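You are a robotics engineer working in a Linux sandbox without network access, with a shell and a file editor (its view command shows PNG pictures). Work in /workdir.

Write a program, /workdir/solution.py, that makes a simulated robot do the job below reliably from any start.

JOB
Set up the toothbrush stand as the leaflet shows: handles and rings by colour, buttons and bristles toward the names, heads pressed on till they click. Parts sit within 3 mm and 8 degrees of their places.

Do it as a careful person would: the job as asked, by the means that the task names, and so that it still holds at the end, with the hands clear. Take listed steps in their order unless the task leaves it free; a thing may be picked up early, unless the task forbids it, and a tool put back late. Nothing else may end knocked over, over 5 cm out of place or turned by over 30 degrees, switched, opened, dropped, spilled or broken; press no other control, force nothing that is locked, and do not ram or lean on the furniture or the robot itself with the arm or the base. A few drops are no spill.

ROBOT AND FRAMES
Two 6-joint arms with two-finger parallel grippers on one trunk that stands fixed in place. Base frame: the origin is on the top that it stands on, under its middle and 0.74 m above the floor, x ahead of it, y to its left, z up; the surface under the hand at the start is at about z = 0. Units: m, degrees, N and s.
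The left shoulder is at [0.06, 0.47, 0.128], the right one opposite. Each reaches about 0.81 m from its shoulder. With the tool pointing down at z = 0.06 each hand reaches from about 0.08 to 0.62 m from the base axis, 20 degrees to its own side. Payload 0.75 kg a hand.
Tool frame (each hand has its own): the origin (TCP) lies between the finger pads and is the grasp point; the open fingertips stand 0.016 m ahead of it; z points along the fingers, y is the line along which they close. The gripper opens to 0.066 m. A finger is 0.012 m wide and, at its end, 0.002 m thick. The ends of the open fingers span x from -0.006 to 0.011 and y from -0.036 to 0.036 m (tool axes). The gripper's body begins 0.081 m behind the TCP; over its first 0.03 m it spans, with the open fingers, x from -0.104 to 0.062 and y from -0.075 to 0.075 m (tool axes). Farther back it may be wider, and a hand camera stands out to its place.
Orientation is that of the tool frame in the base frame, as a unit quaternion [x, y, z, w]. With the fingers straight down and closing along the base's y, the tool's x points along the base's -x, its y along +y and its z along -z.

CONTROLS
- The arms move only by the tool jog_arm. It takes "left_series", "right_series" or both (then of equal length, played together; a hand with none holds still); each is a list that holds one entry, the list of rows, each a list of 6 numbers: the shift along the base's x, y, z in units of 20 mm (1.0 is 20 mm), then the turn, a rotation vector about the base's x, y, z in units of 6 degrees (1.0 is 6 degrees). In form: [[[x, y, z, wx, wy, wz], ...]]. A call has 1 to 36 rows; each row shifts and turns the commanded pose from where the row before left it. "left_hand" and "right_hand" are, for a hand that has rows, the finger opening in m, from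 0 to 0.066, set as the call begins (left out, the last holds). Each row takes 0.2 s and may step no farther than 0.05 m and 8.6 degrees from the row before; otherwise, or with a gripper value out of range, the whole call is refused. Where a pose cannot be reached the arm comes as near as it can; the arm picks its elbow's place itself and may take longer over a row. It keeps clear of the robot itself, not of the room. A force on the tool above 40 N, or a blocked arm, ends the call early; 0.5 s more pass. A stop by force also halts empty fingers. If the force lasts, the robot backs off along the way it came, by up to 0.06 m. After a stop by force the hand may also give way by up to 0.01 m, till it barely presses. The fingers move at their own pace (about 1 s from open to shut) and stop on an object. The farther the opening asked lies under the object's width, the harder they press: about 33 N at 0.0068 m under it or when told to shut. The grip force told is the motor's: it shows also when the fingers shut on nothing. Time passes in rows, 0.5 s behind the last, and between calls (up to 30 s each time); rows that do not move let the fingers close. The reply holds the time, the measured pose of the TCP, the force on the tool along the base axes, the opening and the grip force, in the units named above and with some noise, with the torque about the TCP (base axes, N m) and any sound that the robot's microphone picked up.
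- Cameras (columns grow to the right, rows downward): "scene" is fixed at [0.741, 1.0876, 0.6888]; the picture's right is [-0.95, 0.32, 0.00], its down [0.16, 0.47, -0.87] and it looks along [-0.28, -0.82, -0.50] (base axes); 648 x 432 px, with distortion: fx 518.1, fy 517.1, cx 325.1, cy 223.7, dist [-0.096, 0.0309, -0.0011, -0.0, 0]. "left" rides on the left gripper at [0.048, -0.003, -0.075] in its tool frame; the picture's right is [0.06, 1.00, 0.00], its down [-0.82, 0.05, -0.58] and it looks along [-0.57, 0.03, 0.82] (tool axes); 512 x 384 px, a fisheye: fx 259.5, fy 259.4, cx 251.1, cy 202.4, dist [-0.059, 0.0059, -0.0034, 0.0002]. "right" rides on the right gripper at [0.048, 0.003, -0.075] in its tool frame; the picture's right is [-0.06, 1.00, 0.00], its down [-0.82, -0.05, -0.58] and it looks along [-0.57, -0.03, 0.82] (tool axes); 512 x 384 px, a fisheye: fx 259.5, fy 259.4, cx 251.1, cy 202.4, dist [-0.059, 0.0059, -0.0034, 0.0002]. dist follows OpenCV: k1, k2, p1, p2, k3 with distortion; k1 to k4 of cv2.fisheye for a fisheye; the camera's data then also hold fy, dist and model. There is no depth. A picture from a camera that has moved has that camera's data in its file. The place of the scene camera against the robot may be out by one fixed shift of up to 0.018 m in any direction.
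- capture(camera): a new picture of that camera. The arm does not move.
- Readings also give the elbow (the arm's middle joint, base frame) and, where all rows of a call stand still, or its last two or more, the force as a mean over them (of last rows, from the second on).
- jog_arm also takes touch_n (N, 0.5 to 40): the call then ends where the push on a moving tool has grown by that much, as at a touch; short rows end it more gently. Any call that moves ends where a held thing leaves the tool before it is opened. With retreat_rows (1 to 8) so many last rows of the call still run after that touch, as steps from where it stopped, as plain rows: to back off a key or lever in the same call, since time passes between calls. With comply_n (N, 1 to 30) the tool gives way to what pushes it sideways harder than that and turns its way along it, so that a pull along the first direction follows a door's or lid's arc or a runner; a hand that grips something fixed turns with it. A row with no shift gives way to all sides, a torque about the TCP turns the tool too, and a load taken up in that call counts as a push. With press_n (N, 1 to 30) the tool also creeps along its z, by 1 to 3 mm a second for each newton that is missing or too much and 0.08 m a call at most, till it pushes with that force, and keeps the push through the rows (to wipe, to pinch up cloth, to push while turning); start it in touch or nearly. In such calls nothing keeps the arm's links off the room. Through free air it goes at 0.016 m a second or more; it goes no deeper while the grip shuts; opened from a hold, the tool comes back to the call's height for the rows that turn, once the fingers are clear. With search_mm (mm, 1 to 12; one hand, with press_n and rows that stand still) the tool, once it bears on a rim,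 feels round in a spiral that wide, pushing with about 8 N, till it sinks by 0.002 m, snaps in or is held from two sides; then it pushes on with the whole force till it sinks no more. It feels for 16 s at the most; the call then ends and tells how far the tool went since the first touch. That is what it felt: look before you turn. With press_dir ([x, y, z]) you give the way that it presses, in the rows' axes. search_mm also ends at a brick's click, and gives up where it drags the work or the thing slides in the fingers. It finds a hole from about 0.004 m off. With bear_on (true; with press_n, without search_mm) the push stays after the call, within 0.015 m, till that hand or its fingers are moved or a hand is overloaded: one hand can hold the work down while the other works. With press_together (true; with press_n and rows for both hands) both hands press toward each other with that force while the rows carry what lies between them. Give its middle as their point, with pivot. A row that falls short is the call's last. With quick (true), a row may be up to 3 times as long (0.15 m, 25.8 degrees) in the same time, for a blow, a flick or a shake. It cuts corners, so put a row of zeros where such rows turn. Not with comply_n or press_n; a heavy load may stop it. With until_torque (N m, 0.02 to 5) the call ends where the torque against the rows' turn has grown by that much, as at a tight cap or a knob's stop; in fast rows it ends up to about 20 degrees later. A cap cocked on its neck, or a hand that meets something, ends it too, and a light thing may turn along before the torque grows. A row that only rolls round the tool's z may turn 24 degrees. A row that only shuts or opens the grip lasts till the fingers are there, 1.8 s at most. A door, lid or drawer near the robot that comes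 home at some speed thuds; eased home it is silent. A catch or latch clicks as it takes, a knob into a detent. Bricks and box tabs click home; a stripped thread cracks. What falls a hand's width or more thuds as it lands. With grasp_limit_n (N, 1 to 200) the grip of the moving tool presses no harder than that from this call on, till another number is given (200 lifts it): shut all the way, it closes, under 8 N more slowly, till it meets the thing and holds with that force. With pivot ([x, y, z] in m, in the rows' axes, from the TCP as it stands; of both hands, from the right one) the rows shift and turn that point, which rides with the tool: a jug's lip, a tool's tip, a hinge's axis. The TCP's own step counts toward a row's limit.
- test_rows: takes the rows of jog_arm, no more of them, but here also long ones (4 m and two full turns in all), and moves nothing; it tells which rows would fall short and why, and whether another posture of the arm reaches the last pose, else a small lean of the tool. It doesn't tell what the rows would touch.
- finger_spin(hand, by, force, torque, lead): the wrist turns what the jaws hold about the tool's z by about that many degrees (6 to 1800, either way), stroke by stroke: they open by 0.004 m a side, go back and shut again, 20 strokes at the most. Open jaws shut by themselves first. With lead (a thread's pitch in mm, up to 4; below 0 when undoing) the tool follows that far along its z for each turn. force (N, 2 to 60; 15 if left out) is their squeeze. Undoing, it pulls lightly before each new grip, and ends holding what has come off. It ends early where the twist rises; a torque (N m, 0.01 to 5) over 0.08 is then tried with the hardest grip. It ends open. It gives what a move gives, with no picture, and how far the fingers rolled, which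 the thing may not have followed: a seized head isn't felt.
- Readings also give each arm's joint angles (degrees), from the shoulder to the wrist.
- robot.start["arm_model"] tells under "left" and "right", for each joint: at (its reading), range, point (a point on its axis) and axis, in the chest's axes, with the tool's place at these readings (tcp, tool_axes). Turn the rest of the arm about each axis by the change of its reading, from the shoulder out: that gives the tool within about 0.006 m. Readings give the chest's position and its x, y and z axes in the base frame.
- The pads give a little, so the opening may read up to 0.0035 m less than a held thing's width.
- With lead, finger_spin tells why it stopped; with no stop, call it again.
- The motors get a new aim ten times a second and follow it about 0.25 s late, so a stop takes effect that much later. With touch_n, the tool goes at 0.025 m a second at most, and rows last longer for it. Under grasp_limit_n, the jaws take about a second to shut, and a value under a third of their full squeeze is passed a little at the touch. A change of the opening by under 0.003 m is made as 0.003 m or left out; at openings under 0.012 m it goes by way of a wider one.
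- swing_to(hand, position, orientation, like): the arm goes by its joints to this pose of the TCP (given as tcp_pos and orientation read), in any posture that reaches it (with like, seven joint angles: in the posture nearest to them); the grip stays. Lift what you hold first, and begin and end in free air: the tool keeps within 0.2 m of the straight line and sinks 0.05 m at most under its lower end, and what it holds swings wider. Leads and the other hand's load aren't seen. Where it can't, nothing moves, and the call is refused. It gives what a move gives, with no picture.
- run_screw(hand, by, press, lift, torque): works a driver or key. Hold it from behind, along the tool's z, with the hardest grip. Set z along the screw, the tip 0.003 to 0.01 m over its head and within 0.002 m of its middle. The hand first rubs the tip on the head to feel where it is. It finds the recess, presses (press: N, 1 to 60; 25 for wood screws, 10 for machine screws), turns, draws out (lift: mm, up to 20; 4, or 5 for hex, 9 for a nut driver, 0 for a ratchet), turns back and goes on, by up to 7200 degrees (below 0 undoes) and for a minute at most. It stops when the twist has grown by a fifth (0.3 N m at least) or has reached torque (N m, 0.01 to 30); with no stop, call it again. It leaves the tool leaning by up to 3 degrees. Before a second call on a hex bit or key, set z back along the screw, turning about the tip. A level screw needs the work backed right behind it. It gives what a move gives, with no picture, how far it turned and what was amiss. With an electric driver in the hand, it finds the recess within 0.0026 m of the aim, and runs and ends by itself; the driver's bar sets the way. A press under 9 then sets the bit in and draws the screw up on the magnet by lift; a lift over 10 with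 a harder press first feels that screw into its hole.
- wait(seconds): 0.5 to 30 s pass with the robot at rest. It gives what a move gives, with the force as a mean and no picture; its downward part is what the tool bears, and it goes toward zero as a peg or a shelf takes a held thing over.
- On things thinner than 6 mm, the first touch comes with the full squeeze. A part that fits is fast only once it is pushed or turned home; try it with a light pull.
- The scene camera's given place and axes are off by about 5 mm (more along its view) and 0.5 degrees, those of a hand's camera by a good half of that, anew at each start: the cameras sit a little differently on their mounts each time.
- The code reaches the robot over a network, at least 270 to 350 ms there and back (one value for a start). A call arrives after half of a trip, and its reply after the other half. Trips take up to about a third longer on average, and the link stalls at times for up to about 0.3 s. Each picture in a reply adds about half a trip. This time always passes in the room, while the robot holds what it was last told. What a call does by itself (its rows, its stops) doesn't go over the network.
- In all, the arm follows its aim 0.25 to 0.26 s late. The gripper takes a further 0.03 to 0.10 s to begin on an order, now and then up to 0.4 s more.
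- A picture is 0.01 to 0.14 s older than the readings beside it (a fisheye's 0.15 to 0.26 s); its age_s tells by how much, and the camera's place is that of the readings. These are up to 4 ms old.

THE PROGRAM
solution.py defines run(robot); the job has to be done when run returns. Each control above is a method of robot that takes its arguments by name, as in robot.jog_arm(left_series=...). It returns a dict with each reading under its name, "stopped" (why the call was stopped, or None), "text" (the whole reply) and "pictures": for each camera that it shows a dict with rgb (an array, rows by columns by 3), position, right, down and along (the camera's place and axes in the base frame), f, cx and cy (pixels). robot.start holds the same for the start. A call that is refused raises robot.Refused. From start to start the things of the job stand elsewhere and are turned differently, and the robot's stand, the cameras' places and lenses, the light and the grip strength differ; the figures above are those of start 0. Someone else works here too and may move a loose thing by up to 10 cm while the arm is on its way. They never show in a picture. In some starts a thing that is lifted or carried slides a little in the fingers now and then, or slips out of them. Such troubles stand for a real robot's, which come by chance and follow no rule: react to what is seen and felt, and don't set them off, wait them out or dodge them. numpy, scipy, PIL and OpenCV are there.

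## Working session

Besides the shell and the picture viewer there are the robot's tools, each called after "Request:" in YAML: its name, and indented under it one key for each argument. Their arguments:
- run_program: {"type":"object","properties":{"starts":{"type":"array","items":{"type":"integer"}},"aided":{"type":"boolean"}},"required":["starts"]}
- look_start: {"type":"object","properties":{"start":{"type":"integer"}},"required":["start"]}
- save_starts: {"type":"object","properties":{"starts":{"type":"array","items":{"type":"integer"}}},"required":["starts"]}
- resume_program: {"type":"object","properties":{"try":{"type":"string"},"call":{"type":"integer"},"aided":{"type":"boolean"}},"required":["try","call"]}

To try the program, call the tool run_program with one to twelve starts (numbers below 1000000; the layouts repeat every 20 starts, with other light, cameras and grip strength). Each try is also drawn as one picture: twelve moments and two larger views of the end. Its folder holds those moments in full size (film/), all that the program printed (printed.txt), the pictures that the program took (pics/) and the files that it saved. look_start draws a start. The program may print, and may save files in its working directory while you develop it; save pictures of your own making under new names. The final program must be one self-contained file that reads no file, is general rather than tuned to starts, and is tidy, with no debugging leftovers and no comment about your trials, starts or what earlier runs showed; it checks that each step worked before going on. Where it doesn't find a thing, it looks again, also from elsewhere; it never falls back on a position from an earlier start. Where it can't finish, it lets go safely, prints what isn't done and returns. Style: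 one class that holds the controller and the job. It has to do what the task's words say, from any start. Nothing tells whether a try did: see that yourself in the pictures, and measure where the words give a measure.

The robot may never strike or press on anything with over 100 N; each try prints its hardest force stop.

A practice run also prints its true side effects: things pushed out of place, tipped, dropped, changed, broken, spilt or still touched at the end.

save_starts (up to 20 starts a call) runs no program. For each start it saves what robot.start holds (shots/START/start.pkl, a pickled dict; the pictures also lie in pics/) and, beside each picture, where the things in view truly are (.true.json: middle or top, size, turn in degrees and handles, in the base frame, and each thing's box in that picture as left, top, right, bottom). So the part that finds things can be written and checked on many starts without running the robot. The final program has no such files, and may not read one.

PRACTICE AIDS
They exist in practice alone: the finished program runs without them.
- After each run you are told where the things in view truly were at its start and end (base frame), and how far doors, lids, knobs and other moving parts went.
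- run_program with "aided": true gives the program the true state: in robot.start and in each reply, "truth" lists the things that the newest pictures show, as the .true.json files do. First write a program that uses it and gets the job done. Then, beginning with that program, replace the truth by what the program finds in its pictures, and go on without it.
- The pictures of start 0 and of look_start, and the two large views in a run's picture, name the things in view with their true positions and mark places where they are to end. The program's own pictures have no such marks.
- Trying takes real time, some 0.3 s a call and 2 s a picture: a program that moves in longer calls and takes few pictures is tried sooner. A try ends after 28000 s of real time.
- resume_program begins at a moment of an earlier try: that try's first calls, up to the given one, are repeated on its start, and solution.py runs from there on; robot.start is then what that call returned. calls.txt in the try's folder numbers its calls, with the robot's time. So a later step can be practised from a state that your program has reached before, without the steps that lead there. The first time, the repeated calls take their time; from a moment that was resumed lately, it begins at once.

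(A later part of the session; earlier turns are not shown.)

```bash
cd /workdir && wc -l src/*.py dev/*.py | tail -40 && cat dev/build.sh && cat dev/only_heads.py && ls runs | tail -12
```

```text
    86 src/55_looking.py
   264 src/57_tracking.py
   139 src/60_planning.py
   235 src/70_handling.py
   118 src/80_job.py
    50 dev/aid.py
    14 dev/cal1.py
    45 dev/cal2.py
     8 dev/calls.py
   135 dev/exp1.py
    30 dev/exp2.py
    65 dev/exp3.py
    19 dev/exp4.py
    40 dev/exp5.py
    47 dev/fing.py
    47 dev/g13.py
    81 dev/geo.py
    26 dev/guard.py
    89 dev/helpers.py
    13 dev/kin0.py
    98 dev/lib.py
    36 dev/lib0.py
    21 dev/maps.py
    19 dev/mont.py
     7 dev/only_cup.py
    13 dev/only_heads.py
    18 dev/plot.py
    10 dev/shots.py
    19 dev/srv.py
    70 dev/standfit.py
     5 dev/sub.py
    15 dev/t_button.py
    17 dev/t_head.py
    36 dev/t_leaf.py
    32 dev/t_plan.py
    20 dev/t_slide.py
    21 dev/t_survey.py
    89 dev/trace.py
    16 dev/yaws.py
  3778 total
#!/bin/bash
# usage: dev/build.sh [extra files]  -> solution.py
cd /workdir && cat src/*.py "$@" > solution.py && python3 -c "import ast;ast.parse(open('solution.py').read())" && wc -l solution.py
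def _only(self):
    self.persist(self.survey)
    for hand in HANDS: self.persist(self.calibrate, hand)
    self.steps()
    def one(part):
        self.locate()
        if not part.hand:
            self.study(part); self.pick(part, self.plan(part, 0, to_goal=False))
        self.set_down(part, self.plan(part, 0, to_goal=False).target, forced=True)
    for k, part in enumerate(self.heads):
        if k == 2: GRIPS['head'] = GRIPS['head'][1:]
        self.persist(one, part, tries=2)
ToothbrushJob.do_job = _only
022_start69
022_start88
023_start82
023_start83
023_start85
023_start92
024_start85
024_start92
025_start101
025_start104
025_start105
025_start112
```

```bash
cd /workdir && cat src/80_job.py src/70_handling.py
```

```text
    # ------------------------------------------------------------ the job

    @staticmethod
    def is_seen(part):
        return part.fits > 0 and part.missed < 3

    def is_known(self, part):
        return self.is_seen(part) and (part.facing > 1 or part.kind not in FACED)

    def in_place(self, part):
        if part.lost or part.hand or part.holder.lost or not self.is_known(part):
            return False
        aside, above, lean, turned = self.offset(part)
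        pressed = any(rider.clicked for rider in self.riders(part))
        seated = part.kind != 'head' and aside < 0.0025 and above < 0.0025 and lean < 5 * DEG
        return (pressed or seated) and abs(turned) < 5 * DEG

    def is_due(self, part):
        """Whether all is in place that has to be there before this part."""
        if part.holder is self.stand:
            return True
        return self.in_place(part.holder) and (part.kind == 'ring' or self.in_place(self.rings[self.handles.index(part.holder)]))

    def persist(self, step, *arguments, tries=4):
        """Repeats a step after setbacks; tells whether it came to its end."""
        troubled = False
        for _ in range(tries):
            try:
                if troubled:
                    self.recover()
                step(*arguments)
                return True
            except (Setback, ValueError) as setback:
                self.note(setback)
                troubled = True
                self.setbacks += 1
        return False

    def note(self, setback):
        print('Setback:', setback)

    def bring(self, part):
        """Works on a part till it is seen in its place."""
        for _ in range(6):
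            self.locate()
            if part.lost or part.holder.lost:
                return
            whim = min(0.15 * self.setbacks, 1)
            if not part.hand:
                self.study(part)
                if self.in_place(part):
                    return
                self.pick(part, self.plan(part, whim))
            plan = self.plan(part, whim, to_goal=part.tries < 2)
            if plan.seated:
                self.fit_in(part, plan.target, plan.final)
            else:
                self.set_down(part, plan.target)

    def put_aside(self, part):
        """Frees the hand of a part that could not be brought to its place."""
        if part.hand and self.engaged(part, 0.008):
            self.let_go(part, self.where(part), SLIDE_IN_SEAT, part.holder)
        elif part.hand:
            self.set_down(part, self.plan(part, 1, to_goal=False).target, forced=True)

    def inspect(self, handle):
        """Looks anew at the button of a handle in its place, since later work may have turned it."""
        self.locate()
        if self.in_place(handle):
            handle.facing = 2
            self.loosen(handle, SLIDE_IN_SEAT * [0.3, 0.3, 0.1, 0.3, 0.3, 2])
            self.study(handle)

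    def steps(self):
        """The parts, step by step as the leaflet lists them; within a step the far places come first."""
        worker = SHOULDER[self.hands_for(self.stand.T[:3, 3])[0]]
        handles = sorted(self.handles, key=lambda handle: -np.linalg.norm(self.goal(handle)[:3, 3] - worker))
        for head, handle in zip(self.heads, handles):
            head.holder, head.seat = handle, HEAD_SEAT * UP
        return [handles, [self.rings[self.handles.index(handle)] for handle in handles], self.heads, [self.cup]]

    def assemble(self, steps):
        for step in steps:
            if step is self.heads:
                self.persist(self.pair_heads, steps[0])
            for attempt, part in product(range(3), step):
                if self.is_due(part) and not self.in_place(part):
                    self.setbacks = 2 * attempt
                    self.given_up = [thing for thing in self.given_up if thing is not part]
                    for arm in self.arms.values():
                        arm.barred = []
                    self.persist(self.bring, part, tries=6)
                    self.persist(self.put_aside, part, tries=6)
                    if part.hand:
                        return

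    def do_job(self):
        if not self.persist(self.survey):
            print('Nothing is done: the stand cannot be found.')
            return
        for hand in HANDS:
            self.persist(self.calibrate, hand)
        steps = self.steps()
        self.assemble(steps)
        for handle in self.handles:
            self.persist(self.inspect, handle)
        self.assemble(steps)
        for hand in HANDS:
            self.persist(self.park, hand)
        for part in sum(steps, []):
            if not self.in_place(part):
                print('Not done:', part.name, '' if part.holder is self.stand else 'on the ' + part.holder.name)


def run(robot):
    ToothbrushJob(robot).do_job()

    # ------------------------------------------------------------ taking and putting

    def open_round(self, hand, part, tool):
        """Opens the fingers to pass a part at this pose of the tool; wider than they must where there is room."""
        narrow = OPENINGS[part.kind][1]
        wide = min(narrow + 0.009, OPEN)
        roomy = self.room_at(hand, part, backward(hand, tool), wide)[0] > 0.006
        self.fingers(hand, wide if roomy or by_stem(part.kind, inverse(part.T) @ tool) else narrow)

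    def pick(self, part, plan):
        """Takes a part as planned, and lifts it unless it only needs turning or pushing where it sits."""
        hand, kind, arm = plan.hand, part.kind, self.arms[plan.hand]
        part.T = plan.T
        grip = (carry(plan.G, PAD) * UP).clip(0, LENGTH[kind])
        planned = shifted(part.T @ plan.G, -carry(part.T, grip))

        def tool_at(height):
            return shifted(planned, carry(part.T, grip) + height * UP)

        self.park(OTHER[hand])
        self.open_round(hand, part, tool_at(0))
        high = backward(hand, tool_at(2 * HOVER))
        if self.ease(hand, high) > 0 and self.clearance(hand, high, arm.opening)[0] > 0.012:
            self.go_to_posture(hand, high)
            self.check(hand, part)
        self.travel(hand, tool_at(HOVER))
        self.check(hand, part)
        self.confirm_way(part, hand, tool_at(0))
        self.line(hand, tool_at(0.012))
        self.check(hand, part)
        self.line(hand, tool_at(0.002))
        self.settle(hand, tool_at(0), tolerance=0.0007)
        stays = part.clicked or (plan.final and self.engaged(part) and abs(self.offset(part)[3]) < 30 * DEG)
        self.fingers(hand, 0, SQUEEZE[kind])
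        self.views = []
        if abs(arm.opening + 0.0015 - plan.width) > 0.004:
            part.fits = 0
            self.loosen(part, 2 * SLIDE_ON_TABLE)
            raise Setback(f'the grip on the {part.name} is amiss')
        if part.base:
            self.loosen(part.base, 0.4 * SLIDE_ON_TABLE)
        self.attach(part, hand, grip)
        if not stays:
            self.line(hand, shifted(self.tool(hand), HOVER * UP), touching=True)
        self.check(hand, part)

    def let_go(self, part, T, spread, base=None):
        """Eases off, opens and lifts the hand; the part is then looked for at T."""
        hand, arm = part.hand, self.arms[part.hand]
        self.line(hand, self.tool(hand), touching=True)
        arm.load, self.views = None, []
        self.relocate(part, T, spread, base)
        part.fits, part.facing = 0, min(part.facing, 2)
        self.open_round(hand, part, self.tool(hand))
        self.line(hand, shifted(self.tool(hand), HOVER * UP), touching=True)
        self.check(hand)

    def set_down(self, part, target, forced=False):
        """Puts the held part on the table, unless that was only for want of knowing how it is held."""
        hand, unknown = part.hand, not self.is_known(part)

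        def tool_at(height):
            return shifted(target, height * UP) @ inverse(part.T)

        self.park(OTHER[hand])
        if self.engaged(part, 0.008):
            self.back_off(part)
        self.travel(hand, tool_at(HOVER))
        self.check(hand)
        self.view_from_side(part)
        if unknown and self.is_known(part) and not forced:
            return
        self.confirm_way(part, hand, tool_at(0))
        seen = self.is_seen(part)
        if seen:
            self.line(hand, tool_at(0.012), part.T[:3, 3])
            self.check(hand)
            self.settle(hand, tool_at(0.004), part.T[:3, 3], 0.002)
        for height in (-0.003, -0.006, -0.009) if seen else np.arange(0.03, -0.02, -0.005):
            self.line(hand, tool_at(height), part.T[:3, 3], step=0.002, touching=True)
            held_up = self.miss(hand, tool_at(height), part.T[:3, 3])[2]
            if (held_up > 0.0018 and lowest(part.kind, self.where(part)) < 0.001) or (held_up > 0.005 and not seen):
                break
        T, falls = self.where(part), tilt_of(target) > DEG
        spread = 0.005 if falls else 0.0015
        self.let_go(part, upright(carry(T, 0.004 * UP) * [1, 1, 0], yaw_of(T)), [spread, spread, 0.0002, 0.002, 0.002, 2 * DEG])

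    def confirm_way(self, part, hand, tool):
        if self.merit(hand, part, tool, 4 * DEG) < 0:
            raise Setback(f'no room to work on the {part.name}')

    def fit_in(self, part, target, final):
        """Brings the held part into its seat and lets it go there; a head is pressed on only if that is final."""
        hand, kind, holder = part.hand, part.kind, part.holder
        spin = upright((0, 0, 0), yaw_of(target) - yaw_of(self.goal(part)))
        loosely, slant = kind == 'head' and not final, self.slant_for(part, target)

        def tool_at(height, aside=np.zeros(3)):
            height = max(height, HEAD_CATCH + 0.002) if loosely else height
            lean = slant * np.clip((height - ENTRY[kind] + 0.013) / 0.006, 0, 1)
            place = self.goal(part) @ spin @ pose(height * UP)
            return nudged(place, np.r_[aside + 0.012 * np.cross(UP, lean), lean]) @ inverse(part.T)

        self.park(OTHER[hand])
        part.tries += 1
        if self.engaged(part, 0.008):
            aside = self.aside(part) / 2
            self.line(hand, tool_at(self.offset(part)[1] + 0.001, aside), part.T[:3, 3], touching=True)
        else:
            self.aim_at_seat(part, backward(hand, tool_at(HOVER)))
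            self.travel(hand, tool_at(HOVER))
            self.check_hold(part)
            self.confirm_way(part, hand, tool_at(0))
            self.line(hand, tool_at(ENTRY[kind] + 0.008), part.T[:3, 3])
            aside = self.feel_in(part, tool_at)
        if not loosely:
            self.press_home(part, tool_at, aside)
        _, above, _, turned = self.offset(part)
        if not (part.clicked or (loosely and 0 < above < HEAD_CATCH + 0.007) if kind == 'head' else above < 0.0045):
            self.back_off(part)
            raise Setback(f'the {part.name} does not go home')
        self.loosen(self.stand, 0.4 * SLIDE_ON_TABLE)
        if holder is not self.stand:
            self.loosen(holder, 0.3 * SLIDE_IN_SEAT)
        stuck = min(above, HEAD_CATCH) * (above > 0.003 and kind == 'head' and not part.clicked)
        self.let_go(part, self.goal(part) @ upright(stuck * UP, turned), [0.0003, 0.0003, 0.0012, 0.5 * DEG, 0.5 * DEG, 1.5 * DEG], holder)

    def slant_for(self, part, target):
        """How to lean the cup, so that one side of its foot dips into the recess first and guides the rest.

        It leans toward a finger, since that way it cannot turn between the pads.
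        """
        if part is not self.cup:
            return np.zeros(3)
        slants = np.outer([1, -1], CUP_SLANT * unit(np.cross((target @ inverse(part.T))[:3, 1], UP)))
        places = nudged_many(shifted(target, 0.016 * UP), np.c_[np.zeros((2, 3)), slants])
        merit = self.merit(part.hand, part, places @ inverse(part.T))
        return slants[merit.argmax()] * (merit.max() > 0)

    def back_off(self, part):
        """Lifts a held part just clear of its seat."""
        rise = max(ENTRY[part.kind] + 0.005 - self.offset(part)[1], 0.003)
        self.line(part.hand, shifted(self.tool(part.hand), rise * UP), part.T[:3, 3], touching=True)

    def aside(self, part):
        return (self.where(part) - self.goal(part))[:3, 3] * [1, 1, 0]

    def aim_at_seat(self, part, near):
        """Measures the hole or the shaft from postures close to the one in which the part will go there."""
        holder, views, fitted = part.holder, [], 0
        points = carry(self.goal(part), [[x, y, 0.024] for x, y in ((0, 0), (0.02, 0), (-0.02, 0), (0, 0.02), (0, -0.02))])
        if holder is not self.stand:
            points = carry(holder.T, np.array([[0.07], [0.1], [0.13], [0.146]]) * UP)
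        for attempt in range(6):
            view = self.look(part.hand, points, (0.13, 0.22 + 0.03 * attempt), near=near, views=views,
                             skip=self.riders(holder) * (holder is not self.stand))
            if view:
                views.append(view)
                self.track(view, holder)
                fitted += holder.verdict == FITTED
            if fitted > (part.kind != 'handle'):
                return
        if not fitted:
            holder.lost = True
            raise Setback(f'the {holder.name} cannot be made out')

    def feel_in(self, part, tool_at):
        """Lowers the part lightly at the likeliest place of its seat till it sinks in; tells where that was."""
        hand, entry, play = part.hand, ENTRY[part.kind], PLAY[part.kind]
        guesses = np.c_[self.random.normal(0, 1, (500, 2)) * self.random.choice([0.0008, 0.002], (500, 1)), np.zeros(500)]
        catches = np.exp(-0.5 * np.square(guesses[:, None] - guesses).sum(-1) / (play ** 2 + 0.0004 ** 2))
        belief, aside = np.ones(len(guesses)), np.zeros(3)
        for poke in range(12):
            part.unsure |= part.kind == 'head' and poke % 4 == 3
            self.check_hold(part)
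            self.settle(hand, tool_at(entry + 0.003, aside), part.T[:3, 3], 0.0003 + 0.3 * play)
            aimed = aside + self.miss(hand, tool_at(entry + 0.003, aside), part.T[:3, 3]) * [1, 1, 0]
            self.line(hand, tool_at(entry - 0.005, aside), part.T[:3, 3], step=0.002, touching=True)
            tried = aside + self.miss(hand, tool_at(entry - 0.005, aside), part.T[:3, 3]) * [1, 1, 0]
            if self.offset(part)[1] < entry - 0.002:
                if self.push_down(part, tool_at, tried) < 0.0025:
                    return tried
            else:
                # A part that stands on a rim drifts aside, so that only the first stretch of its way was truly tried.
                tried = aimed + (tried - aimed) * min(1, 0.001 / (np.linalg.norm(tried - aimed) + 1e-9))
            if self.engaged(part, 0.008) and self.offset(part)[1] < WELL_IN[part.kind]:
                self.check_hold(part)
                if self.engaged(part, 0.008):
                    return tried / 2
            if poke and self.offset(part)[1] > entry + 0.004:
                raise Setback(f'something is in the {part.name}\'s way')
            belief *= 1 - 0.75 * np.exp(-0.5 * np.square(guesses - np.linspace(aimed, tried, 6)[:, None]).sum(2).min(0) / play ** 2)
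            aside = guesses[(catches @ belief).argmax()]
            self.back_off(part)
        raise Setback(f'the {part.name} does not go in')

    def check_hold(self, part):
        """Looks whether a part that is close to its seat still sits in the fingers as it did."""
        self.check(part.hand, part.holder)
        self.view_from_side(part, part.holder)
        if not self.is_seen(part):
            raise Setback(f'the {part.name} has moved in the fingers')

    def push_down(self, part, tool_at, aside, force=0):
        """Lowers a part that has entered its seat as far as it slides; tells how high over the seat it stays."""
        above = self.offset(part)[1]
        for _ in range(6):
            tool = tool_at(max(above - 0.007, -0.002), aside)
            self.line(part.hand, tool, part.T[:3, 3], step=0.002, force=force, touching=True)
            before, above = above, self.offset(part)[1]
            tipping = above > WELL_IN[part.kind] and np.linalg.norm(self.miss(part.hand, tool, part.T[:3, 3])[:2]) > 0.0028
            if above < 0.0003 or above > before - 0.0012 or tipping:
                break
        return above

    def press_home(self, part, tool_at, aside):
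        """Presses harder and harder till the part is on its seat; a head, till it clicks."""
        for force in range(0, PRESS[part.kind] + 1, 4):
            if part.clicked or self.offset(part)[1] < (-0.003 if part.kind == 'head' else 0.0015):
                return
            self.push_down(part, tool_at, aside, force + 8 * (part.kind == 'head'))

    def recover(self):
        """After a setback: notes what has dropped, opens empty hands and lifts them off the work."""
        for hand, arm in self.arms.items():
            part = arm.load
            if self.has_dropped(hand):
                self.relocate(part, pose(self.where(part)[:3, 3] * [1, 1, 0]), np.zeros(6), None)
                part.lost, arm.load, self.views = True, None, []
            if not arm.load and self.reading[hand + '_finger_force'] > 3:
                self.fingers(hand, arm.opening + 0.02)
            if self.clearance(hand, self.true_joints(hand), arm.opening, self.load_of(hand))[0] < 0.01 and not (
                    arm.load and self.engaged(part, 0.008)):
                self.rise(hand, self.tool(hand)[2, 3] + 0.03)
```

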